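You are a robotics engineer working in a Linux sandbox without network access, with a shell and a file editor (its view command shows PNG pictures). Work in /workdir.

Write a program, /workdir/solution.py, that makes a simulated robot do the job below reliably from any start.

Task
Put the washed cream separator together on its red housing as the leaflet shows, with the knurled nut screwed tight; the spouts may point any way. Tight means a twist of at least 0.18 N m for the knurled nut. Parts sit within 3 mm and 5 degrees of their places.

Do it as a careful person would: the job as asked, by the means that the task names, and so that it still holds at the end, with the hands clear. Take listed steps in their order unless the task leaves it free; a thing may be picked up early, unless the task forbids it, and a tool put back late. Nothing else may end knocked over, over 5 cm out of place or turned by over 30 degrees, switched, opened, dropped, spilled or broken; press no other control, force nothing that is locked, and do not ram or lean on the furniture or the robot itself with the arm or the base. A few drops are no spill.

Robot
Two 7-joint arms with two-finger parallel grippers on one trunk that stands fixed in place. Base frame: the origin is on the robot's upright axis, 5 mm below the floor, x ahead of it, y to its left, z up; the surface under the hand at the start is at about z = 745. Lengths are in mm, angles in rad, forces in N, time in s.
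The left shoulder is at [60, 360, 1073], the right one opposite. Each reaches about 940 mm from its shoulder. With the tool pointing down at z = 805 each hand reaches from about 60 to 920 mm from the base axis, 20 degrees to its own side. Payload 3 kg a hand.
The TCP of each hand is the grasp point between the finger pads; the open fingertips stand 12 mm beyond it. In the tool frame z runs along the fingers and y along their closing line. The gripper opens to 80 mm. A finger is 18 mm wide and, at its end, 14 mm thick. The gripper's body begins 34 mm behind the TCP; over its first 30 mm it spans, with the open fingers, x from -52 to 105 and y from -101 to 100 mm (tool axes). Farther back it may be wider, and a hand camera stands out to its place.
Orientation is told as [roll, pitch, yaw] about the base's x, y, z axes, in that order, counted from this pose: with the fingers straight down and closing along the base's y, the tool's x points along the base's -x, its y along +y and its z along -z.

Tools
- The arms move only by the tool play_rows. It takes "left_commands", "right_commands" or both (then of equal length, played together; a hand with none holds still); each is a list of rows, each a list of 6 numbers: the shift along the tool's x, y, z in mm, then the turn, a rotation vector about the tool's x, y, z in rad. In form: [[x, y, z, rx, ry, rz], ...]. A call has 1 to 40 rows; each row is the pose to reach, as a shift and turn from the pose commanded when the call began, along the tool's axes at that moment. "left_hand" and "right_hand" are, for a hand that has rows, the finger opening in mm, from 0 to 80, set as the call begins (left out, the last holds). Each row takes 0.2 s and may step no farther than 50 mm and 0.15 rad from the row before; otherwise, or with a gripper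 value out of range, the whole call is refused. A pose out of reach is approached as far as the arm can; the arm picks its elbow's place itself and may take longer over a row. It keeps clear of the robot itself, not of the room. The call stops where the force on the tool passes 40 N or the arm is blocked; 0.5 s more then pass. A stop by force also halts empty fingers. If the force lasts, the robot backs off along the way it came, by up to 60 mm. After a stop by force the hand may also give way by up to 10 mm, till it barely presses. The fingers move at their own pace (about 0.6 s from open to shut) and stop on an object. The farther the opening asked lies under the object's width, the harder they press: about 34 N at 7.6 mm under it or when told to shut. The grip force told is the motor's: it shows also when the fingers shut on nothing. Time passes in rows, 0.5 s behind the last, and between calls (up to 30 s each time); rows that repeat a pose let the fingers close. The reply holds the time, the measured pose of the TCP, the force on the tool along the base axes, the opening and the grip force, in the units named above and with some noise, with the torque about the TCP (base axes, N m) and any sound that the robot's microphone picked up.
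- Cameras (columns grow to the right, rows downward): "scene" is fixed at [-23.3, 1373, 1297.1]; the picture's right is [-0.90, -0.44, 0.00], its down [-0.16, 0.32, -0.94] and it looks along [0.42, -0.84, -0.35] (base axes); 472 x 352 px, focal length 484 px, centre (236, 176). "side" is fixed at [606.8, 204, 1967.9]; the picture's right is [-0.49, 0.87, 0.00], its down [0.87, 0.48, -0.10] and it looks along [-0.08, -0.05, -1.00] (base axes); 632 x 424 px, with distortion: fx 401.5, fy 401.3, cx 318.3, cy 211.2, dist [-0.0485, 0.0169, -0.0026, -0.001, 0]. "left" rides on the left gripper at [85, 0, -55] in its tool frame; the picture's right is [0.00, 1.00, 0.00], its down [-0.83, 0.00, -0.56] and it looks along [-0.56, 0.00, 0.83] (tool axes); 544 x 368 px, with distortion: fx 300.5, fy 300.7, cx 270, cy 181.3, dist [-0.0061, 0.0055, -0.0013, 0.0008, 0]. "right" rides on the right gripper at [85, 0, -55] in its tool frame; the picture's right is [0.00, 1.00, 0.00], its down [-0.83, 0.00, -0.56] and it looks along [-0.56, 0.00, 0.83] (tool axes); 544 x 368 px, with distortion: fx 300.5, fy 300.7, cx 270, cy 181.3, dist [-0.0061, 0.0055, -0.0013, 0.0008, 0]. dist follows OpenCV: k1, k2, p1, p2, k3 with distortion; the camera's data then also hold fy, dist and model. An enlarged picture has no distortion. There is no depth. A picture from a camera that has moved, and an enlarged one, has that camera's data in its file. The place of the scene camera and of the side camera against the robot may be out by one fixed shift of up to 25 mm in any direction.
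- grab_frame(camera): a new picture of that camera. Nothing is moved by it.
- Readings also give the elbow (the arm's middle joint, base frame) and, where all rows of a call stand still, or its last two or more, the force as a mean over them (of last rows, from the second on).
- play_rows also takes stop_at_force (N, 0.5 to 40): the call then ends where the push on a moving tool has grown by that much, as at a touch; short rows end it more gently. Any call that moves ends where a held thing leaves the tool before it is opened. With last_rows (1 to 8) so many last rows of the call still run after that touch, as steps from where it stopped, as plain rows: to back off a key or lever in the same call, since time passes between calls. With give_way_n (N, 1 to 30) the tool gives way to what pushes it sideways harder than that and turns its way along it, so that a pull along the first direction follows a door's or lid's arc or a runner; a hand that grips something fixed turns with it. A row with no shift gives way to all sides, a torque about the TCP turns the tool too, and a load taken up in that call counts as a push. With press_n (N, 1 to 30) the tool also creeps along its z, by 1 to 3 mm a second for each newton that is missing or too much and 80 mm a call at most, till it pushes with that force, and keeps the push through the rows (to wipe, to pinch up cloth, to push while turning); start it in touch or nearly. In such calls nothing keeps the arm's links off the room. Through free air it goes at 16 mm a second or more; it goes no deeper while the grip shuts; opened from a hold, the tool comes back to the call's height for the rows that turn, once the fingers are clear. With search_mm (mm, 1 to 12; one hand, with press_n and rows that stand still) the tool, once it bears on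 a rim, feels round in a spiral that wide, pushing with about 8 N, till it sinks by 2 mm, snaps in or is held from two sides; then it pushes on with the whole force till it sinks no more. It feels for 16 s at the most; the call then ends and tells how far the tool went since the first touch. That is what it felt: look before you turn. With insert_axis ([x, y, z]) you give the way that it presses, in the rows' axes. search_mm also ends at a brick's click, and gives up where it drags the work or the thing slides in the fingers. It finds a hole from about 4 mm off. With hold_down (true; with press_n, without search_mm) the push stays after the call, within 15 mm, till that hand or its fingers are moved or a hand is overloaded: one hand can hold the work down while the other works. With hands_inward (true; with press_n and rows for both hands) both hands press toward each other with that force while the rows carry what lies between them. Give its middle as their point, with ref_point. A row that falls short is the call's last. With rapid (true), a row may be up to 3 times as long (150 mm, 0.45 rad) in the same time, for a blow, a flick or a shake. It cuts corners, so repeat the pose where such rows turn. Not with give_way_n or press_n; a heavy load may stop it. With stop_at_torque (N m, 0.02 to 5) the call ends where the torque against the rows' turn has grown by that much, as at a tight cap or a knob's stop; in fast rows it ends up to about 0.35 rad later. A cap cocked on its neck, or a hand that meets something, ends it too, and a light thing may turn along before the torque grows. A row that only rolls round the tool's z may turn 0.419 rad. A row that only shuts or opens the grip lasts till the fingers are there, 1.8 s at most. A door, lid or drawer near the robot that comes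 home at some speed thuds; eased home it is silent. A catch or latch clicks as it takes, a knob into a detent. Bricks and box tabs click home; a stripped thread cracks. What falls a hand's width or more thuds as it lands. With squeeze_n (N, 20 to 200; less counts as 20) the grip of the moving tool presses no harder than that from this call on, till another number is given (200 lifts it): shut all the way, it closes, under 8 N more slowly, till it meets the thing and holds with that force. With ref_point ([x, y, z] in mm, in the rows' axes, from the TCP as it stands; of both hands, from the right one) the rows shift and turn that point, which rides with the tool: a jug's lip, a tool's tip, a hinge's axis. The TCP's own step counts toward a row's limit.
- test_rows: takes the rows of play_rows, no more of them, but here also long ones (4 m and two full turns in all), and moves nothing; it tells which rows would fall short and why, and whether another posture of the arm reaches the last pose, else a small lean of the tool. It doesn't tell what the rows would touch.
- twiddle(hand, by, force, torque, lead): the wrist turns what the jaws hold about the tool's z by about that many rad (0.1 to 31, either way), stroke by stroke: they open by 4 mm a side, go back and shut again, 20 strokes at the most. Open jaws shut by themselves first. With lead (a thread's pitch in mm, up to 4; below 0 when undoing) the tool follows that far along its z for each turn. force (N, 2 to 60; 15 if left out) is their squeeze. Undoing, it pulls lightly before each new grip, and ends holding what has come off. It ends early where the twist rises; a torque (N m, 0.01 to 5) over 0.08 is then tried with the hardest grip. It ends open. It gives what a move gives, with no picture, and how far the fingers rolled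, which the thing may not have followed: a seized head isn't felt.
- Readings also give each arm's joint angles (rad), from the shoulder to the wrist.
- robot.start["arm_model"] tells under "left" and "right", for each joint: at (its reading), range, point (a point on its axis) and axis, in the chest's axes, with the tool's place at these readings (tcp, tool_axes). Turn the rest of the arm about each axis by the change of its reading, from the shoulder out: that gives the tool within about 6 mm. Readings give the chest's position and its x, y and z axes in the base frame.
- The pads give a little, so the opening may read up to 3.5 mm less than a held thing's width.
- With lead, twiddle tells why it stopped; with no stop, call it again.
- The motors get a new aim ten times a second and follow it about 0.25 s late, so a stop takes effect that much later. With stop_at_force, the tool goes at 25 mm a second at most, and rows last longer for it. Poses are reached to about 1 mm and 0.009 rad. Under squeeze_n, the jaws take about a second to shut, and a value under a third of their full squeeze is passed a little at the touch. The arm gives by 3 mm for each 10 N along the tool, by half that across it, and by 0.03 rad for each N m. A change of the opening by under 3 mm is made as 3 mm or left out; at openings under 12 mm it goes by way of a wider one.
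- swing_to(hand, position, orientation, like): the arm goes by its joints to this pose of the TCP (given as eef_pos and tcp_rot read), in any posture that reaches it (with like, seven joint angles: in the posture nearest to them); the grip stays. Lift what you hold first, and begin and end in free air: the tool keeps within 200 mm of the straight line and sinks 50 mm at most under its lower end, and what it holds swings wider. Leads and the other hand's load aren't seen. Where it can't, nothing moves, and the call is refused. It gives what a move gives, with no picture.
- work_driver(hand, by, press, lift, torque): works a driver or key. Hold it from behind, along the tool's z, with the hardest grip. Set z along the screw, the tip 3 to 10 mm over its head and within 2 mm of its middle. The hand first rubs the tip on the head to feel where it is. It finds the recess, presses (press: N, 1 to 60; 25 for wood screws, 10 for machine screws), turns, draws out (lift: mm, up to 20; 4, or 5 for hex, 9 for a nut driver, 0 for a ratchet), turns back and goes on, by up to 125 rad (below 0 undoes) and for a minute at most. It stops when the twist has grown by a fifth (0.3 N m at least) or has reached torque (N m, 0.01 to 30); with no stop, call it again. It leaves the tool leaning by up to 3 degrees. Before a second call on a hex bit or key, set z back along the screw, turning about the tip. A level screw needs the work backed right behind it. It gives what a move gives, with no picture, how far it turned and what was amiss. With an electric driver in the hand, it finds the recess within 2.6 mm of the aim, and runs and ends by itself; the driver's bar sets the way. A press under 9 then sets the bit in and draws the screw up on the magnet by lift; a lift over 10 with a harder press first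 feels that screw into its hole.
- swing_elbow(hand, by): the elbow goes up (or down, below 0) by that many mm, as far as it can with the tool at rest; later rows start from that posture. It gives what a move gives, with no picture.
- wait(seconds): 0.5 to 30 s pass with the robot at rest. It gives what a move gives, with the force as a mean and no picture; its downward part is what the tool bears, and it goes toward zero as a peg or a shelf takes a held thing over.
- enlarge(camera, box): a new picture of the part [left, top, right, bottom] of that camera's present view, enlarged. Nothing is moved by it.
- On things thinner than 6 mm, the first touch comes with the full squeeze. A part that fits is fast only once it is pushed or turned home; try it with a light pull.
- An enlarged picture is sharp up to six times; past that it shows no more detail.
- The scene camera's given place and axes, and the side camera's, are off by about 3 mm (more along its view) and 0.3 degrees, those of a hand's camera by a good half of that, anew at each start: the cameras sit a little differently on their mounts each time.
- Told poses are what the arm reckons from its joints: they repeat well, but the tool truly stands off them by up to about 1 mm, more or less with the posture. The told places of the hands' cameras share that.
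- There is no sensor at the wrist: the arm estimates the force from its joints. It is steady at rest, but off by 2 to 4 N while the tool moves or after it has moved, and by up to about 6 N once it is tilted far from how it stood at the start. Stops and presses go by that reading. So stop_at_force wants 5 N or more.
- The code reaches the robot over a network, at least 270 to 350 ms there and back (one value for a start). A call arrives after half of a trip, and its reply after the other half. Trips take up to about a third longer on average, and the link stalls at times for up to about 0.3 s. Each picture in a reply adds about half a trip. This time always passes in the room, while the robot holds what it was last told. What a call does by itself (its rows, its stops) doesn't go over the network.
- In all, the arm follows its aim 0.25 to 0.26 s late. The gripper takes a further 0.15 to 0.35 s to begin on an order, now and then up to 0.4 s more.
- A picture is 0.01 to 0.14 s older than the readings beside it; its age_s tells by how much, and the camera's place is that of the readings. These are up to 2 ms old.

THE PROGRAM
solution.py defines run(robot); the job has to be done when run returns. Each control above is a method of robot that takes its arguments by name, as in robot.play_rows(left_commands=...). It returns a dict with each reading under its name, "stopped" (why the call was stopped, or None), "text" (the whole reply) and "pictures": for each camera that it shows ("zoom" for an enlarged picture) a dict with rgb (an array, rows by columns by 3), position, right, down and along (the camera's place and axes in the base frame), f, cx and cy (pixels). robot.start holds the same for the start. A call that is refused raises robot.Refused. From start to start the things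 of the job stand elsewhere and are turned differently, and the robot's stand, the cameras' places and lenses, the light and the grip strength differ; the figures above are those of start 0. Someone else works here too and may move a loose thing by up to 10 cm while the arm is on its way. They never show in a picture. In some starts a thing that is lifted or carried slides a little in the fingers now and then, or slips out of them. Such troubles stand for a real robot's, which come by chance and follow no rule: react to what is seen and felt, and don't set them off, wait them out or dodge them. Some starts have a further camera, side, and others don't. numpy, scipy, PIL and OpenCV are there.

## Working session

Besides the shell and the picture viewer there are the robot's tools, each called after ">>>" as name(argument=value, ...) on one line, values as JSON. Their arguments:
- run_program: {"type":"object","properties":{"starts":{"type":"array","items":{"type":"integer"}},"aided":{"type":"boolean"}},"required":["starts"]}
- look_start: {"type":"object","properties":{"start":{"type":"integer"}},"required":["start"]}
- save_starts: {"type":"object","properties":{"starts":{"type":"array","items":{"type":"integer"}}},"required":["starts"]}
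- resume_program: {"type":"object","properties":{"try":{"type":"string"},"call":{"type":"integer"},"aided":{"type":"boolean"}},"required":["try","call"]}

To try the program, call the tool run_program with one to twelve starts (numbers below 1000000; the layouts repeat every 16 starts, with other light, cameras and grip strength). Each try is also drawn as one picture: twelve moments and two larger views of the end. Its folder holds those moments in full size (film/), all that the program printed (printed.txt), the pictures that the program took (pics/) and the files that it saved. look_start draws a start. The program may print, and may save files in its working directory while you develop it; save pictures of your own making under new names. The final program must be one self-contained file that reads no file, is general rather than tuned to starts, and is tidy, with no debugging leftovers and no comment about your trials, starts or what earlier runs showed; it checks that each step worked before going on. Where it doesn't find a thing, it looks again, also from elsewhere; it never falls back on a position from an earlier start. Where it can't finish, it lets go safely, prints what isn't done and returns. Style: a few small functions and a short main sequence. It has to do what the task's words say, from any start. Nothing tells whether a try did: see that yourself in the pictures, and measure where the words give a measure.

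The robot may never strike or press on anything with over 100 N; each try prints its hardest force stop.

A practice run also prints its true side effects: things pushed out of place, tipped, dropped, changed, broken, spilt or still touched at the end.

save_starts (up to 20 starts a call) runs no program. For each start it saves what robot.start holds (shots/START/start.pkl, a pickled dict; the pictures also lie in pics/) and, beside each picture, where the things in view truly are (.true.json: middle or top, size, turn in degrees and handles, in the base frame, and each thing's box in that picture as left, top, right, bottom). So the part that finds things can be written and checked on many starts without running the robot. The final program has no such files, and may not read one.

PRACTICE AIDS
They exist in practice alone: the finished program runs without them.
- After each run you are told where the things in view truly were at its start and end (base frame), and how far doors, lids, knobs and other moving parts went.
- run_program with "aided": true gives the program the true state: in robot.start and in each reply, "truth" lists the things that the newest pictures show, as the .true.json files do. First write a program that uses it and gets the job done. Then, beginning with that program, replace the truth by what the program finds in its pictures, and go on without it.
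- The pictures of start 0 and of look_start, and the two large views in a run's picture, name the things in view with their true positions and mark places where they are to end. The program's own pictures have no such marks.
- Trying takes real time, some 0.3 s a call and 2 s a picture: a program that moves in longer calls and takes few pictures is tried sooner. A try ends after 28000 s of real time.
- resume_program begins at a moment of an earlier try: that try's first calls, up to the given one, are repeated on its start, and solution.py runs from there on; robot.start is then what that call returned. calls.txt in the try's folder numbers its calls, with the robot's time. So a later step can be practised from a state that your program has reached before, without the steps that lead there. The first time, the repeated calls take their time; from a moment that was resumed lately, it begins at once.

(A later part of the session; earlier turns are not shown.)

```bash
cd /workdir && cat src/a_parts.py src/b_view.py
```

```text
"""Assemble the cream separator on its red housing, in the leaflet's order.

Every part is a solid of revolution. The hand cameras find it by fitting its circular
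edges: on the table, again in the fingers, and once more on its seat.
Poses are 4 x 4 matrices in the base frame (mm); a part's origin is the middle of its foot.
"""
from collections import Counter
from contextlib import suppress
from dataclasses import dataclass, replace
from functools import cached_property, lru_cache
from itertools import combinations_with_replacement, product

import cv2
import numpy as np
from scipy.spatial.transform import Rotation

RNG = np.random.default_rng(0)


class Trouble(Exception):
    """A step did not work."""


# ---------------------------------------------------------------- poses

def pose(place=(0, 0, 0), turn=(0, 0, 0)):
    matrix = np.eye(4)
    matrix[:3, :3], matrix[:3, 3] = Rotation.from_rotvec(turn).as_matrix(), place
    return matrix


def apply(matrix, points):
    return np.asarray(points) @ matrix[:3, :3].T + matrix[:3, 3]


def raised(matrix, by):
    return pose((0, 0, by)) @ matrix


def turn_of(matrix):
    return Rotation.from_matrix(matrix[:3, :3]).as_rotvec()


def yaw_of(matrix):
    return np.arctan2(-matrix[0, 1], matrix[1, 1])


def turned(matrix, by):
    """The pose turned on the spot about the upright."""
    return pose(matrix[:3, 3], (0, 0, by)) @ pose(-matrix[:3, 3]) @ matrix


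def tilt_of(matrix):
    return np.arccos(np.clip(matrix[2, 2], -1, 1))


def unit(vectors):
    return vectors / np.maximum(np.linalg.norm(vectors, axis=-1, keepdims=True), 1e-9)


def apart(a, b):
    """Level distance between two poses."""
    return np.hypot(*(a - b)[:2, 3])


def circles(rims, count):
    """Points and tangents of level circles, given as (radius, height)."""
    angle = np.linspace(0, 2 * np.pi, count, endpoint=False)
    outward = np.column_stack([np.cos(angle), np.sin(angle), 0 * angle])
    return np.vstack([outward * r + (0, 0, z) for r, z in rims]), np.tile(np.cross((0, 0, 1), outward), (len(rims), 1))


inv = np.linalg.inv
DOWN = pose(turn=(0, np.pi, 0))


# ---------------------------------------------------------------- the parts

@dataclass
class Grip:
    radius: float           # of the wall that is pinched; 0 for a grip across the middle
    height: float           # of the contact on the part
    beyond: float           # how far beyond the TCP the contact lies
    width: float            # what the opening reads with the part held
    opening: float
    lean: float = 0.3       # the most that the tool may lean to gain reach
    slant: float = 0.0      # of the wall

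    def depth(self, part):
        """How far the fingertips reach down past the part's top."""
        return part.height - self.height + 12 - self.beyond

    def tool(self, at, yaw, side=1, lean=0.0):
        """The tool's pose for this grip on a part at `at`."""
        wall = pose(turn=(0, 0, yaw - yaw_of(at))) @ pose((0, side * self.radius, self.height), (-side * self.slant, 0, 0))
        return at @ wall @ pose(turn=(0, -lean, 0)) @ DOWN @ pose((0, 0, -self.beyond))


@dataclass
class Bar:
    """A spout's pipe, or the rest under the ring: a block along the part's x."""
    low: tuple
    high: tuple
    hues: tuple

    def distances(self, points):
        outside = np.maximum(self.low - points, points - self.high)
        return np.linalg.norm(np.maximum(outside, 0), axis=-1) + np.minimum(outside.max(-1), 0)


@dataclass(eq=False)
class Part:
    name: str
    outline: list           # cross-section, as (radius, height)
    rims: list              # the circles that show as edges
    grips: list             # the last one is for where it lies right on the table
    hues: tuple = None      # None for grey, white and black
    bar: Bar = None
    cord: float = 0.0       # radius of a round section about the rims

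    @property
    def radius(self):
        return max(r for r, _ in self.outline)

    @property
    def height(self):
        return max(z for _, z in self.outline)

    @cached_property
    def points(self):
        pipe = [np.linspace(self.bar.low, np.multiply(self.bar.high, (1, 1, 0)), 8)] if self.bar and not self.cord else []
        return np.vstack([circles(self.outline, 16)[0], *pipe])

    @cached_property
    def section(self):
        """Signed distance to the outline, at four cells to the mm, from 40 mm under the foot."""
        solid = np.zeros((900, 640), np.uint8)
        cv2.fillPoly(solid, [np.round(np.add(self.outline, (0, 40)) * 4).astype(np.int32)], 1)
        return (cv2.distanceTransform(1 - solid, cv2.DIST_L2, 5) - cv2.distanceTransform(solid, cv2.DIST_L2, 5)) / 4

    def distances(self, points):
        x, y, z = np.moveaxis(points, -1, 0)
        row, column = np.clip((z + 40) * 4 + 0.5, 0, 899), np.clip(np.hypot(x, y) * 4 + 0.5, 0, 639)
        to_body = self.section[row.astype(int), column.astype(int)]
        return np.minimum(to_body, self.bar.distances(points)) if self.bar else to_body


RED, ORANGE, WOOD, YELLOW, BLUE = (-20, 18), (10, 37), (10, 55), (32, 70), (190, 240)
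HOUSING = Part("housing",
               [(0, 0), (80, 0), (80, 30), (60, 85), (60, 115), (55, 115), (55, 85), (16, 85), (16, 93), (5, 93),
                (5, 107), (3, 111), (0, 111)],
               [(60, 115), (55, 115), (16, 93), (3, 111)], [], RED)
BASE = Part("bowl base",
            [(0, 0), (37.8, 0), (37.8, 15.5), (35, 15.5), (35, 6), (24, 6), (13, 21), (10, 21), (10, 66), (8, 68),
             (8, 84), (6.3, 86), (0, 86)],
            [(37.8, 14.8), (24.2, 6), (4.6, 86), (37.8, 0)], [Grip(0, 55, 3, 19.6, 40)])
RING = Part("rubber ring", [(29, 2.4), (31.5, 0), (34, 2.4), (31.5, 4.8)], [(31.4, 2.4)],
            [Grip(31.4, 2.4, 6.5, 5.2, 12, lean=0.6, slant=0.25), Grip(31.4, 2.4, 8.5, 5.2, 14)],
            bar=Bar((-45, -11, -12), (45, 11, 0), WOOD), cord=2.4)
DISC = Part("cone disc",
            [(26, 0), (27.7, 0.5), (16.1, 15.2), (14.6, 15.2), (14.6, 19), (10.8, 19), (10.8, 13.5), (15, 13.5)],
            [(10.8, 19), (14.6, 19), (27.7, 0.5)], [Grip(0, 18, 10.6, 28, 42, lean=0.1)])
NECKED = Part("necked disc", [(26, 0), (27.7, 0.5), (14.5, 16.5), (14.5, 33), (10.8, 33), (10.8, 14), (15, 14)],
              [(10.8, 33), (14.5, 33), (27.7, 0.5)], [Grip(0, 26, 5, 28.7, 46)])
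HOOD = Part("bowl hood",
            [(31, 0), (34, 0), (34, 26), (19, 46), (19, 62), (8.7, 62), (8.7, 58), (16, 58), (16, 45), (31, 25)],
            [(8.7, 62), (19, 62), (19, 46), (34, 26), (34, 0)], [Grip(0, 54, 6, 37.4, 56)])
NUT = Part("knurled nut", [(8.2, 0), (16, 0), (16, 12), (8.2, 12)],
           [(8.2, 12), (16, 12), (16.2, 0)], [Grip(0, 9, 6.5, 31.5, 46)], YELLOW)
SKIM = Part("skim milk spout",
            [(42, 0), (54, 0), (54, 7), (58, 7), (58, 37), (55, 37), (55, 10), (42, 10), (42, 21), (33.7, 33),
             (31.3, 33), (39, 21)],
            [(58, 37), (55, 37), (31.3, 33), (58, 7)], [Grip(56.5, 34, 8.5, 3.4, 12)],
            BLUE, Bar((60, -10, 4), (146, 10, 28), BLUE))
CREAM = Part("cream spout",
             [(35, 0), (54, 0), (54, 7), (58, 7), (58, 45), (55, 45), (55, 10), (35, 10), (25.5, 24), (23, 24),
              (32, 10)],
             [(58, 45), (55, 45), (23, 24), (58, 7)], [Grip(56.5, 37, 4, 3.4, 14)],
             YELLOW, Bar((60, -10, 4), (146, 10, 28), YELLOW))
CHAMBER = Part("float chamber",
               [(5, 7), (51, 7), (51, 0), (54, 0), (54, 4), (58, 4), (58, 43), (55, 43), (55, 10), (32, 10), (32, 29),
                (29, 29), (29, 10), (5, 10)],
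               [(58, 43), (55, 43), (32, 29), (29, 29)], [Grip(56.5, 35, 4, 3.2, 14)])
FLOAT = Part("float", [(0, 0), (24, 0), (26, 3), (26, 14), (22, 17), (7, 17), (7, 29), (0, 29)],
             [(26, 14), (7, 29), (26, 3)], [Grip(0, 25, 7.8, 13, 21)], ORANGE)
TANK = Part("milk tank",
            [(4.5, 6), (51, 6), (51, 0), (54, 0), (54, 7), (58, 7), (92.3, 38), (110.3, 115), (115.2, 115),
             (115.2, 118), (107.2, 118), (89.5, 38.5), (55.5, 9), (4.5, 9)],
            [(115.2, 118), (107.2, 118), (4.5, 9), (89.5, 38.5), (92.3, 38)],
            [Grip(104.3, 98, 3, 3.6, 36, lean=0.1, slant=0.235)])

# The leaflet's steps: each part, and the height of its seat over the housing's foot
# (for the nut: where it has just taken its thread).
STEPS = [(BASE, 93), (RING, 99), (DISC, 102), (DISC, 108), (DISC, 114), (DISC, 120), (NECKED, 126), (HOOD, 103),
         (NUT, 174), (SKIM, 108), (CREAM, 138), (CHAMBER, 176), (FLOAT, 186), (TANK, 212)]


@dataclass(eq=False)
class Thing:
    """A part at a pose, and the share of its edges that a picture showed there."""
    part: Part
    at: np.ndarray
    support: float = 0.0

    @property
    def top(self):
        return self.at[2, 3] + self.part.height

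    def distances(self, points):
        return self.part.distances(apply(inv(self.at), points))


# ---------------------------------------------------------------- seeing

BINS = 8    # edge directions told apart


class View:
    """A hand camera's picture, with the distance to the nearest edge of each direction."""

    def __init__(self, picture, camera, tool, opening):
        self.rgb, self.f, self.middle = picture["rgb"], picture["f"], (picture["cx"], picture["cy"])
        self.camera, self.tool, self.opening = camera, tool, opening

    def project(self, points):
        local = apply(inv(self.camera), points)
        return local[..., :2] / np.maximum(local[..., 2:], 1) * self.f + self.middle

    def sample(self, image, points):
        pixels = np.round(self.project(points)).astype(int)
        return image[np.clip(pixels[..., 1], 0, len(image) - 1), np.clip(pixels[..., 0], 0, image.shape[1] - 1)]

    @cached_property
    def free(self):
        """Where the picture shows the room: not its border, not the fingers."""
        mask = np.zeros(self.rgb.shape[:2], np.uint8)
        mask[3:-3, 3:-3] = 1
        for block in ([(0, 12.5), (14.5, 12.5), (0, -6.5), (15.5, -6.5)], [(7, -5), (16, -5), (17, -34), (36, -34)]):
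            for sign in (-1, 1):
                corners = [(x, sign * (self.opening / 2 + y - 0.5), z) for y, z in block for x in (-10, 10)]
                pixels = self.project(apply(self.tool, corners)).astype(np.int32)
                cv2.fillConvexPoly(mask, cv2.convexHull(pixels), 0)
        return mask > 0

    @cached_property
    def gaps(self):
        smooth = cv2.GaussianBlur(np.sqrt(self.rgb.astype(np.float32) + 6), (0, 0), 0.8 if self.f < 450 else 1.2)
        dx, dy = (cv2.Sobel(smooth, cv2.CV_32F, *order) * 100 for order in ((1, 0), (0, 1)))
        channel = np.argmax(dx ** 2 + dy ** 2, axis=2)[..., None]
        dx, dy = (np.take_along_axis(d, channel, 2)[..., 0] for d in (dx, dy))
        grain = max(np.percentile(np.hypot(dx, dy), 40), 12)
        edges = cv2.Canny(dx.astype(np.int16), dy.astype(np.int16), 2 * grain, 4 * grain, L2gradient=True) > 0
        angle = 2 * np.arctan2(dy, dx)
        along = [edges & (np.cos(angle - 2 * np.pi * i / BINS) > 0.72) for i in range(BINS)]
        return np.vstack([cv2.distanceTransform((~m).astype(np.uint8), cv2.DIST_L2, 5) for m in along])

    def directions(self, points, tangents):
        step = self.project(points + tangents) - self.project(points)
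        return np.round(np.arctan2(step[..., 0], -step[..., 1]) * BINS / np.pi) % BINS

    def misses(self, points, directions):
        """Pixels from each of the points (poses x points x 3) to an edge that runs its way."""
        rows, columns = self.rgb.shape[:2]
        pixels = self.project(points).astype(np.float32)
        inside = np.clip(pixels, 0, np.float32([columns - 1, rows - 1]))
        stacked = (inside[..., 1] + directions * rows).astype(np.float32)
        return cv2.remap(self.gaps, inside[..., 0], stacked, cv2.INTER_LINEAR) + np.abs(pixels - inside).sum(-1)

    def likeness(self, points, tangents):
        """For each set of points: how much more the picture's edges run along them than across."""
        directions = self.directions(points, tangents)
        along, across = (np.clip(1.2 - self.misses(points, (directions + turn) % BINS) / 2.5, 0, 1).mean(1)
                         for turn in (0, BINS // 2))
        return along - 0.6 * across

    def tint(self, hues):
        """The picture's saturation where its hue lies between these two, else 0."""
        hue, saturation, _ = cv2.split(cv2.cvtColor(cv2.blur(np.float32(self.rgb), (3, 3)), cv2.COLOR_RGB2HSV))
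        return saturation * ((hue - hues[0]) % 360 < hues[1] - hues[0]) * self.free

    def scale(self, point):
        """Pixels to the mm at a point."""
        return self.f / max(apply(inv(self.camera), point)[2], 30)


def rim_points(view, thing, others=()):
    """Points and tangents, in the thing's frame, of those of its rims that the view shows."""
    points, tangents = circles(thing.part.rims, 720)
    steps = view.project(apply(thing.at, points + tangents)) - view.project(apply(thing.at, points))
    weights = np.sqrt(np.linalg.norm(steps, axis=1) * np.hypot(*points[:, :2].T))
    weights = np.cumsum(weights * view.sample(view.free, apply(thing.at, points)))
    chosen = np.unique(np.searchsorted(weights, np.linspace(0, weights[-1], 240)))
    points, tangents = points[chosen], tangents[chosen]
    if thing.part.cord:
        aside = unit(np.cross(tangents, points - (inv(thing.at) @ view.camera)[:3, 3]))
        points = points + thing.part.cord * aside * np.resize((1, -1), (len(points), 1))
    placed = apply(thing.at, points)
    rays = placed[:, None] + unit(view.camera[:3, 3] - placed)[:, None] * np.arange(1, 200)[:, None]
    open_rays = [body.distances(rays).min(1) > -0.4 for body in (thing, *others)]
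    shown = np.all([view.sample(view.free, placed), *open_rays], axis=0)
    return points[shown], tangents[shown]


def align(view, points, tangents, at, spread, pivot, draws):
    """The pose near `at` that lays the points on the picture's edges (cross-entropy search).

    `spread` tells how far it may shift along and turn about its own axes, the turns about `pivot`.
    """
    directions = view.directions(apply(at, points), tangents @ at[:3, :3].T)
    scale, arms = view.scale(apply(at, points.mean(0))), points - pivot
    mean, covariance, reach = np.zeros(6), np.eye(6), max(3, 0.6 * scale * max(spread))
    for count in [draws] + [300] * 13:
        trials = RNG.multivariate_normal(mean, covariance, count)
        steps = trials * spread
        moved = arms @ Rotation.from_rotvec(steps[:, 3:]).as_matrix().transpose(0, 2, 1) + steps[:, None, :3]
        misses = view.misses(apply(at, moved + pivot), directions)
        cost = np.minimum(misses, reach).mean(1) + 0.01 * (trials ** 2).sum(1)
        best = trials[np.argsort(cost)[:30]]
        covariance = 0.8 * (best - mean).T @ (best - mean) / len(best) + 0.1 * covariance
        mean, reach = best.mean(0), max(2.5, 0.7 * reach)
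    return at @ pose(pivot + (mean * spread)[:3], (mean * spread)[3:]) @ pose(-pivot)


def support(view, points, tangents, at):
    """The share of the points that lie on an edge of the picture."""
    if len(points) < 20:
        return 0.0
    placed = apply(at, points)
    misses = view.misses(placed[None], view.directions(placed, tangents @ at[:3, :3].T))
    return float(np.mean(misses < max(1.2, 0.4 * view.scale(placed.mean(0)))))


def fit(view, thing, spread, others=(), pivot=None):
    """The thing as the picture shows it, near where it is expected."""
    pivot = np.array((0, 0, thing.part.height) if pivot is None else pivot, float)
    results = []
    while len(results) < 3 and not any(result.support > 0.9 for result in results):
        found = Thing(thing.part, thing.at)
        for narrow, draws in ((spread, 2000), (np.minimum(spread, (1.5, 1.5, 3, 0.03, 0.03, 0)), 300)):
            points, tangents = rim_points(view, found, others)
            if len(points) >= 20:
                found.at = align(view, points, tangents, found.at, np.array(narrow), pivot, draws)
        found.support = support(view, *rim_points(view, found, others), found.at)
        results.append(found)
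    return max(results, key=lambda result: result.support)


def candidates(view, part, level):
    """Where the picture may show a part that stands at that level, the likeliest first."""
    coloured = view.tint(part.hues) > 0.42 if part.hues else view.tint((0, 360)) < 0.42
    pixels = np.argwhere(cv2.blur(np.float32(coloured), (25, 25))[::2, ::2] > 0.08)[:, ::-1] * 2
    rays = np.column_stack([(pixels - view.middle) / view.f, np.ones(len(pixels))]) @ view.camera[:3, :3].T
    rays = rays[unit(rays)[:, 2] < -0.45]
    places = view.camera[:3, 3] + rays * (level + part.height - view.camera[2, 3]) / rays[:, 2:] - (0, 0, part.height)
    rims = {(r + side * part.cord, z) for r, z in part.rims[:3] for side in (-1, 1)}
    for count, kept in ((7, 1500), (32, 300)):
        points, tangents = circles(rims, count)
        scores = np.concatenate([[]] + [view.likeness(places[i:i + 5000, None] + points, tangents)
                                        for i in range(0, len(places), 5000)])
        best = np.argsort(-scores)[:kept]
        places, scores = places[best], scores[best]
    peaks = []
    for place, score in zip(places, scores):
        if all(np.linalg.norm(place - peak.at[:3, 3]) > part.radius for peak in peaks):
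            peaks.append(Thing(part, pose(place), score))
    return peaks


def along_bar(view, thing):
    """The thing, turned to where the picture shows its bar; None for a spout whose pipe is hidden."""
    bar = thing.part.bar
    if not bar:
        return thing
    points = list(product(np.arange(bar.low[0], bar.high[0], 4), (-8, 0, 8), [(bar.low[2] + bar.high[2]) / 2]))
    tint = view.tint(bar.hues)
    ways = [turned(thing.at, angle) for angle in np.arange(0, 2 * np.pi, 0.05)]
    best = max(ways, key=lambda way: view.sample(tint, apply(way, points)).mean())
    shown = np.mean(view.sample(tint, apply(best, points)) > 0.3)
    return replace(thing, at=best) if shown > 0.5 or thing.part is RING else None


def pad_edges(opening):
    """Points and tangents of the edges of the black finger pads, in the tool frame."""
    lines = [((8.8, 9.45, -4), (8.8, 9.45, 8)), ((-6, 8.2, -5.6), (7, 8.2, -5.6)), ((-8.7, 2, -5.6), (-8.7, 7, -5.6))]
    ends = np.array([(np.add(line, (0, opening / 2, 0))) * (1, sign, 1) for line in lines for sign in (-1, 1)])
    points = np.vstack([np.linspace(a, b, 20) for a, b in ends])
    return points, np.repeat(unit(ends[:, 1] - ends[:, 0]), 20, axis=0)
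```

```bash
cd /workdir && cat src/c_hand.py src/d_bench.py
```

```text
# ---------------------------------------------------------------- a hand

def camera_pose(picture):
    axes = np.column_stack([picture[axis] for axis in ("right", "down", "along")])
    return pose(picture["position"], Rotation.from_matrix(axes).as_rotvec())


@lru_cache
def hand_points(opening):
    """Points of the fingers, the palm, the box on its back, the camera and the wrist, in the tool frame."""
    gap = opening / 2
    blocks = [((-8, gap, -5), (8, gap + 14, 12), 8), ((-11, gap + 13, -34), (11, gap + 25, -22), 12),
              ((-19, 0, -35), (19, 101, -34), 9), ((-28, 0, -105), (28, 101, -70), 35),
              ((-52, 0, -82), (-28, 16, -46), 18), ((82, 0, -75), (110, 14, -50), 15),
              ((-45, 0, -150), (65, 70, -115), 40)]
    half = np.vstack([list(product(*(np.linspace(a, b, int(np.ceil((b - a) / step)) + 1) for a, b in zip(low, high))))
                      for low, high, step in blocks])
    return np.vstack([half, half * (1, -1, 1)])


def clearance(points, things):
    return min((thing.distances(points).min() for thing in things), default=np.inf)


def lines(corners, step):
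    """Poses along straight lines from corner to corner, each line eased in and out."""
    poses = []
    for start, goal in zip(corners, corners[1:]):
        change = inv(start) @ goal
        shift, turn = change[:3, 3], turn_of(change)
        count = int(np.ceil(max(np.linalg.norm(shift) / step, np.linalg.norm(turn) / 0.135, 1e-6)))
        shares = [1.0] if count == 1 else np.append(np.arange(count) + 0.5, count) / count
        poses += [start @ pose(shift * share, turn * share) for share in shares]
    return poses


class Hand:
    def __init__(self, robot, side):
        self.robot, self.side, self.sign = robot, side, 1 if side == "left" else -1
        self.reply, self.picture = robot.start, robot.start["pictures"][side]
        self.shoulder = np.add(robot.start["chest position"], robot.start["arm_model"][side]["point"][0])
        self.roll_range = robot.start["arm_model"][side]["range"][6]
        self.rest = pose(self.shoulder + (320, 40, 70)) @ DOWN
        self.aim = self.pose
        self.told_mount = self.mount = inv(self.pose) @ camera_pose(self.picture)
        self.load = None    # what the fingers hold, with its pose in the tool frame

    def reading(self, name):
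        return np.array(self.reply[f"{self.side}_{name}"], float)

    @property
    def pose(self):
        return pose(self.reading("eef_pos"), Rotation.from_euler("xyz", self.reading("tcp_rot")).as_rotvec()) @ DOWN

    @property
    def opening(self):
        return float(self.reading("opening"))

    @property
    def held(self):
        """The load's pose in the base frame."""
        return self.pose @ self.load.at

    def bearing(self, at):
        x, y = at[:2, 3] - self.shoulder[:2]
        return np.arctan2(y, x)

    def roll(self, tool):
        """About what the last joint reads at this pose."""
        return (self.sign * (yaw_of(tool) - self.bearing(tool)) + 3.9) % (2 * np.pi) - 3.9

    def wrist(self, tool):
        x, y, _ = apply(inv(tool), self.shoulder)
        return apply(tool, 88 * unit(np.array((x, y, 0))) - (0, 0, 207))

    def wrist_points(self, tool):
        return self.wrist(tool) + circles([(70, -55)], 12)[0]

    def strain(self, tool):
        """0 where the arm is at ease, rising as it is stretched or folded, infinite out of reach."""
        span = np.linalg.norm(self.wrist(tool) - self.shoulder)
        return max(0, span - 685, (245 - span) / 2) / 20 if 188 < span < 712 else np.inf

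    def rows(self, poses):
        changes = [inv(self.aim) @ goal for goal in poses]
        rows = np.array([[*change[:3, 3], *turn_of(change)] for change in changes])
        rows[:, 5] = np.unwrap(rows[:, 5])
        return {f"{self.side}_commands": rows.tolist()}

    def call(self, control, **arguments):
        try:
            self.reply = control(**arguments)
        except self.robot.Refused as refusal:
            raise Trouble(str(refusal)) from refusal

    def play(self, poses, opening=None, **options):
        """One call of rows through these poses. A stop is trouble, unless it is the touch that was asked for."""
        if opening is not None:
            options[f"{self.side}_hand"] = float(opening)
        self.call(self.robot.play_rows, **self.rows(poses), **options)
        stop, error = self.reply["stopped"], inv(self.pose) @ poses[-1]
        if stop and "as was asked" in stop:
            way = unit((poses[-1] - self.aim)[:3, 3])
            self.aim = pose(way * (way @ (self.pose - self.aim)[:3, 3])) @ self.aim
        elif stop or np.linalg.norm(error[:3, 3]) > 8 or np.linalg.norm(turn_of(error)) > 0.1:
            self.aim = self.pose
            raise Trouble(stop or f"the {self.side} hand fell short")
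        else:
            self.aim = poses[-1]

    def follow(self, poses, **options):
        for first in range(0, len(poses), 22):
            self.play(poses[first:first + 22], **options)
            if self.reply["stopped"]:
                break

    def move(self, *goals, step=45, **options):
        self.follow(lines([self.aim, *goals], step), **options)

    def feel(self, goal):
        """Go slowly to the goal, or till something is touched. Tells how much of the way is left."""
        way, start = (goal - self.aim)[:3, 3], self.pose
        lefts = [left for left in [*range(300, 4, -4), 4, 3, 2, 1] if left < np.linalg.norm(way)] + [0]
        self.move(*[pose(-left * unit(way)) @ goal for left in lefts], stop_at_force=8)
        return (way - (self.pose - start)[:3, 3]) @ unit(way)

    def settle(self, goal):
        self.move(goal, step=15)
        self.trim(goal)

    def trim(self, goal):
        """Take out the error that friction leaves."""
        for _ in range(3):
            error = (goal - self.pose)[:3, 3]
            if np.abs(error).max() < 0.4:
                break
            self.play([pose(np.clip(0.7 * error, -1, 1)) @ self.aim] * 2)

    def anchor(self):
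        """In free air: bring the reckoned aim back to the measured pose, so that errors don't add up."""
        error = inv(self.aim) @ self.pose
        self.aim = self.aim @ pose(error[:3, 3], turn_of(error) / 3)

    def route(self, start, end):
        """Corners of the way between two poses, such that the wrist rolls within its range."""
        yaw = self.bearing(end) - self.bearing(start) + self.sign * (self.roll(end) - self.roll(start))
        halfway = [turned(pose((end - start)[:3, 3] / 2) @ start, yaw / 2)] if abs(yaw) > 2.5 else []
        return [start, *halfway, end]

    def travel(self, goal, level, opening=None):
        """Go up, across and down to the goal, the hand and its load passing over that level."""
        start, *corners = self.route(self.over(self.aim, level), self.over(goal, level))
        if not np.allclose(start, self.aim):
            self.move(start, step=30)
        self.move(*corners, goal, opening=opening)
        self.anchor()

    def fold(self):
        """Go to rest by the joints, which brings back an elbow that has drifted to the side."""
        self.call(self.robot.swing_to, hand=self.side, position=self.rest[:3, 3].tolist(), orientation=[0, 0, 0],
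                  like=[0, -0.8, 0, 2.6, 0, 1.3, 0])
        self.aim = self.pose

    def points(self):
        """Points of the hand and its load, in the tool frame."""
        load = [apply(self.load.at, self.load.part.points)] if self.load else []
        return np.vstack([hand_points(40), *load])

    def over(self, tool, level):
        return raised(tool, max(0, level - apply(tool, self.points())[:, 2].min()))

    def grip(self, opening):
        self.play([self.aim] * 3, opening)

    def look(self, points=None):
        """A picture, enlarged on the points if some are given."""
        size = np.array(self.picture["rgb"].shape[1::-1])
        low, high = np.zeros(2), size
        if points is not None:
            pixels = np.clip(View(self.picture, self.pose @ self.mount, self.pose, 0).project(points), 0, size)
            span = size * np.clip((np.ptp(pixels, axis=0) / size).max(), 0.18, 1)
            low = np.clip((pixels.min(0) + pixels.max(0) - span) / 2, 0, size - span)
            high = low + span
        picture = self.robot.enlarge(camera=self.side, box=[int(v) for v in (*low, *high)])["pictures"]["zoom"]
        tool = camera_pose(picture) @ inv(self.told_mount)
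        return View(picture, tool @ self.mount, tool, self.opening)

    def look_at(self, *things):
        rims = [[(r + 10, z + extra) for r, z in thing.part.rims for extra in (-4, 4)] for thing in things]
        return self.look(np.vstack([apply(thing.at, circles(wider, 12)[0]) for thing, wider in zip(things, rims)]))

    def look_at_load(self, around=(), also=()):
        """Measure anew how the load lies in the fingers. Gives the picture."""
        part = self.load.part
        if not -2.5 < self.opening - part.grips[0].width < 3:
            raise Trouble(f"the {part.name} is not held as it should be")
        view = self.look_at(Thing(part, self.held), *also)
        expected = best = Thing(part, view.tool @ self.load.at)
        for shift, tilt in ((0.7, 0.012), (2, 0.06), (5, 0.2)):
            seen = fit(view, expected, (shift, shift, shift, tilt, tilt, 0), around, pivot=inv(self.load.at)[:3, 3])
            best = seen if seen.support > best.support + 0.08 else best
            if best.support > 0.85:
                break
        if best.support < 0.6:
            raise Trouble(f"the {part.name} does not show in the fingers")
        self.load = Thing(part, inv(view.tool) @ best.at)
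        return view

    def calibrate(self):
        """Find how the camera truly sits on its mount, from where it sees the finger pads."""
        for opening in (40, 30, 50):
            self.grip(opening)
            points, tangents = pad_edges(self.opening)
            view = self.look(apply(self.pose, points * 1.3))
            seen = align(view, points, tangents, view.tool, np.array((2.5, 2.5, 2.5, 0, 0, 0)), np.zeros(3), 4000)
            if support(view, points, tangents, seen) > 0.6:
                self.mount = inv(seen) @ view.camera
                return


# ---------------------------------------------------------------- what is where

LOOKOUTS = [(400, 380), (640, 250), (400, -330), (640, -220), (420, -20), (640, -450), (420, 20), (600, 560)]


def overlaps(thing, others):
    return any(apart(thing.at, other.at) < max(thing.part.radius, other.part.radius) for other in others)


class Bench:
    """The two hands, the stack from the housing up, and the loose things that have been seen."""

    def __init__(self, robot):
        self.hands = [Hand(robot, "left"), Hand(robot, "right")]
        self.stack, self.loose, self.on_table = [], [], []
        self.axes = {}      # for each hand: where it has seen the housing
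        self.yaws = {}      # for each part: which way it was turned over the stack
        self.tries = 0      # how often the present step has been begun before

    @property
    def steps(self):
        """The steps that are still to be done."""
        return STEPS[len(self.stack[1:]):]

    @property
    def table(self):
        return self.stack[0].at[2, 3] if self.stack else 745

    @property
    def clear(self):
        """The level over which nothing is in the way."""
        return max([self.table + TANK.height] + [thing.top for thing in self.stack]) + 20

    @property
    def rim(self):
        """The uppermost of the parts that make up the stack's outer wall."""
        return [thing for thing in self.stack if thing.part.radius > 50][-1]

    def seat(self, height):
        return pose((*self.rim.at[:2, 3], self.table + height))

    def other(self, hand):
        return self.hands[hand is self.hands[0]]

    def nearer(self, at):
        return min(self.hands, key=lambda hand: apart(hand.rest, at))

    def park(self, hand):
        if np.linalg.norm(hand.aim - hand.rest) > 12:
            hand.travel(pose((130, 0, 0)) @ hand.rest, self.clear)
            hand.fold()

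    def go(self, hand, goal, opening=None):
        self.park(self.other(hand))
        hand.travel(goal, self.clear, opening)

    def skim(self, hand, tool):
        """The pose at the least height at which the hand and its load keep clear of everything."""
        by_stack = apart(tool @ hand.load.at, self.rim.at) < HOUSING.radius + hand.load.part.radius + 15
        tool = hand.over(raised(tool, -500), self.clear if by_stack else self.table + 22)
        points = np.vstack([apply(tool, hand.points()), hand.wrist_points(tool)])
        near = [thing for thing in self.stack + self.loose if apart(thing.at, tool) < 400]
        lifts = [next((lift + 8 for lift in np.arange(thing.top - self.table, -8, -8)
                       if thing.distances(points + (0, 0, lift)).min() < 18), 0) for thing in near]
        return raised(tool, max([0, *lifts]))

    def carry(self, hand, goal):
        """Take the load to the goal low over whatever lies on the way, so that it cannot fall far."""
        path = [self.skim(hand, tool) for tool in [hand.aim, *lines(hand.route(hand.aim, goal), 30)]]
        heights = [tool[2, 3] for tool in path]
        path = [raised(tool, max(heights[max(i - 1, 0):i + 2]) - heights[i]) for i, tool in enumerate(path)]
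        hand.move(*path[:-1], goal, step=35)
        hand.anchor()

    def search(self, parts):
        """Look down from one place after the other. Tells whether all these parts have been seen."""
        places = LOOKOUTS + [(x + 50, y - 110) for x, y in LOOKOUTS]
        while Counter(parts) - Counter(thing.part for thing in self.loose):
            if not places:
                return False
            self.scan(places.pop(0))
        return True

    def scan(self, place):
        """Look down on a place and note the things that are new."""
        hand = self.hands[int(place[1] < 0)]
        way = np.array((place[0], max(place[1], -380))) - hand.shoulder[:2]
        post = pose((*hand.shoulder[:2] + unit(way) * np.clip(np.hypot(*way), 330, 600), self.table + 400))
        self.go(hand, turned(post, hand.bearing(pose((*place, 0)))) @ pose(turn=(0, 0.25, 0)) @ DOWN, 80)
        view = hand.look()
        parts = Counter([HOUSING] + [part for part, _ in STEPS]) - Counter(thing.part for thing in self.stack)
        guesses = [guess for part in parts for guess in candidates(view, part, self.table) if guess.support > 0.5]
        guesses.sort(key=lambda guess: -guess.support)
        tried, misses = [], 0
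        for guess in guesses:
            known = self.stack + self.loose
            if misses > 3 or guess in tried or overlaps(guess, known) or len(rim_points(view, guess, known)[0]) < 80:
                continue
            rivals = [rival for rival in guesses if rival.support > guess.support - 0.2
                      and apart(rival.at, guess.at) < 40]
            tried += rivals
            close = hand.look_at(*rivals)
            best = max((fit(close, rival, (4, 4, 6, 0, 0, 0), known) for rival in rivals), key=lambda t: t.support)
            if best.support < 0.75 or overlaps(best, known):
                misses += 1
            elif best := along_bar(view, best):
                self.loose.append(best)
                self.on_table.append(best.at)

    def round_stack(self, hand, *posts):
        """Take the hand to one pose after the other that looks on the next seat, beginning with these."""
        part, height = self.steps[0]
        for yaw in (0, 0.6, -0.6):
            over = turned(self.seat(height + part.height + 85), hand.bearing(self.rim.at) + yaw)
            leaning = [over @ pose((-20 - 150 * lean, 0, 0), (0, -lean, 0)) @ DOWN for lean in (0, 0.15, 0.3)]
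            posts += (min(leaning, key=hand.strain),)
        for post in posts:
            self.go(hand, hand.over(post, self.clear), 80)
            yield post

    def measure_stack(self, hand, *posts):
        if not any(self.follow_rim(hand.look_at(self.rim), (3, 3, 3, 0, 0, 0)) for _ in self.round_stack(hand, *posts)):
            raise Trouble(f"the {self.rim.part.name} does not show from close by")

    def follow_rim(self, view, spread, load=()):
        """Shift the stack to where this picture shows its rim, if it shows enough of it."""
        others = [thing for thing in (*load, *self.stack) if thing is not self.rim]
        seen = fit(view, self.rim, spread, others)
        if seen.support < 0.7 or len(rim_points(view, seen, others)[0]) < 50:
            return False
        shift = pose((seen.at - self.rim.at)[:3, 3])
        for thing in self.stack:
            thing.at = shift @ thing.at
        return True

    def free_places(self, part):
        """Places for a part on the table, in front of the housing and amid those where things have stood."""
        places = [pose((*(a + b)[:2, 3] / 2, self.table)) for a, b in combinations_with_replacement(self.on_table, 2)]
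        around = circles([(r, 10) for r in np.linspace(0, part.radius, 6)], 24)[0]
        return [place for place in places if place[0, 3] < self.rim.at[0, 3]
                and clearance(apply(place, around), self.stack + self.loose) > 30]
```

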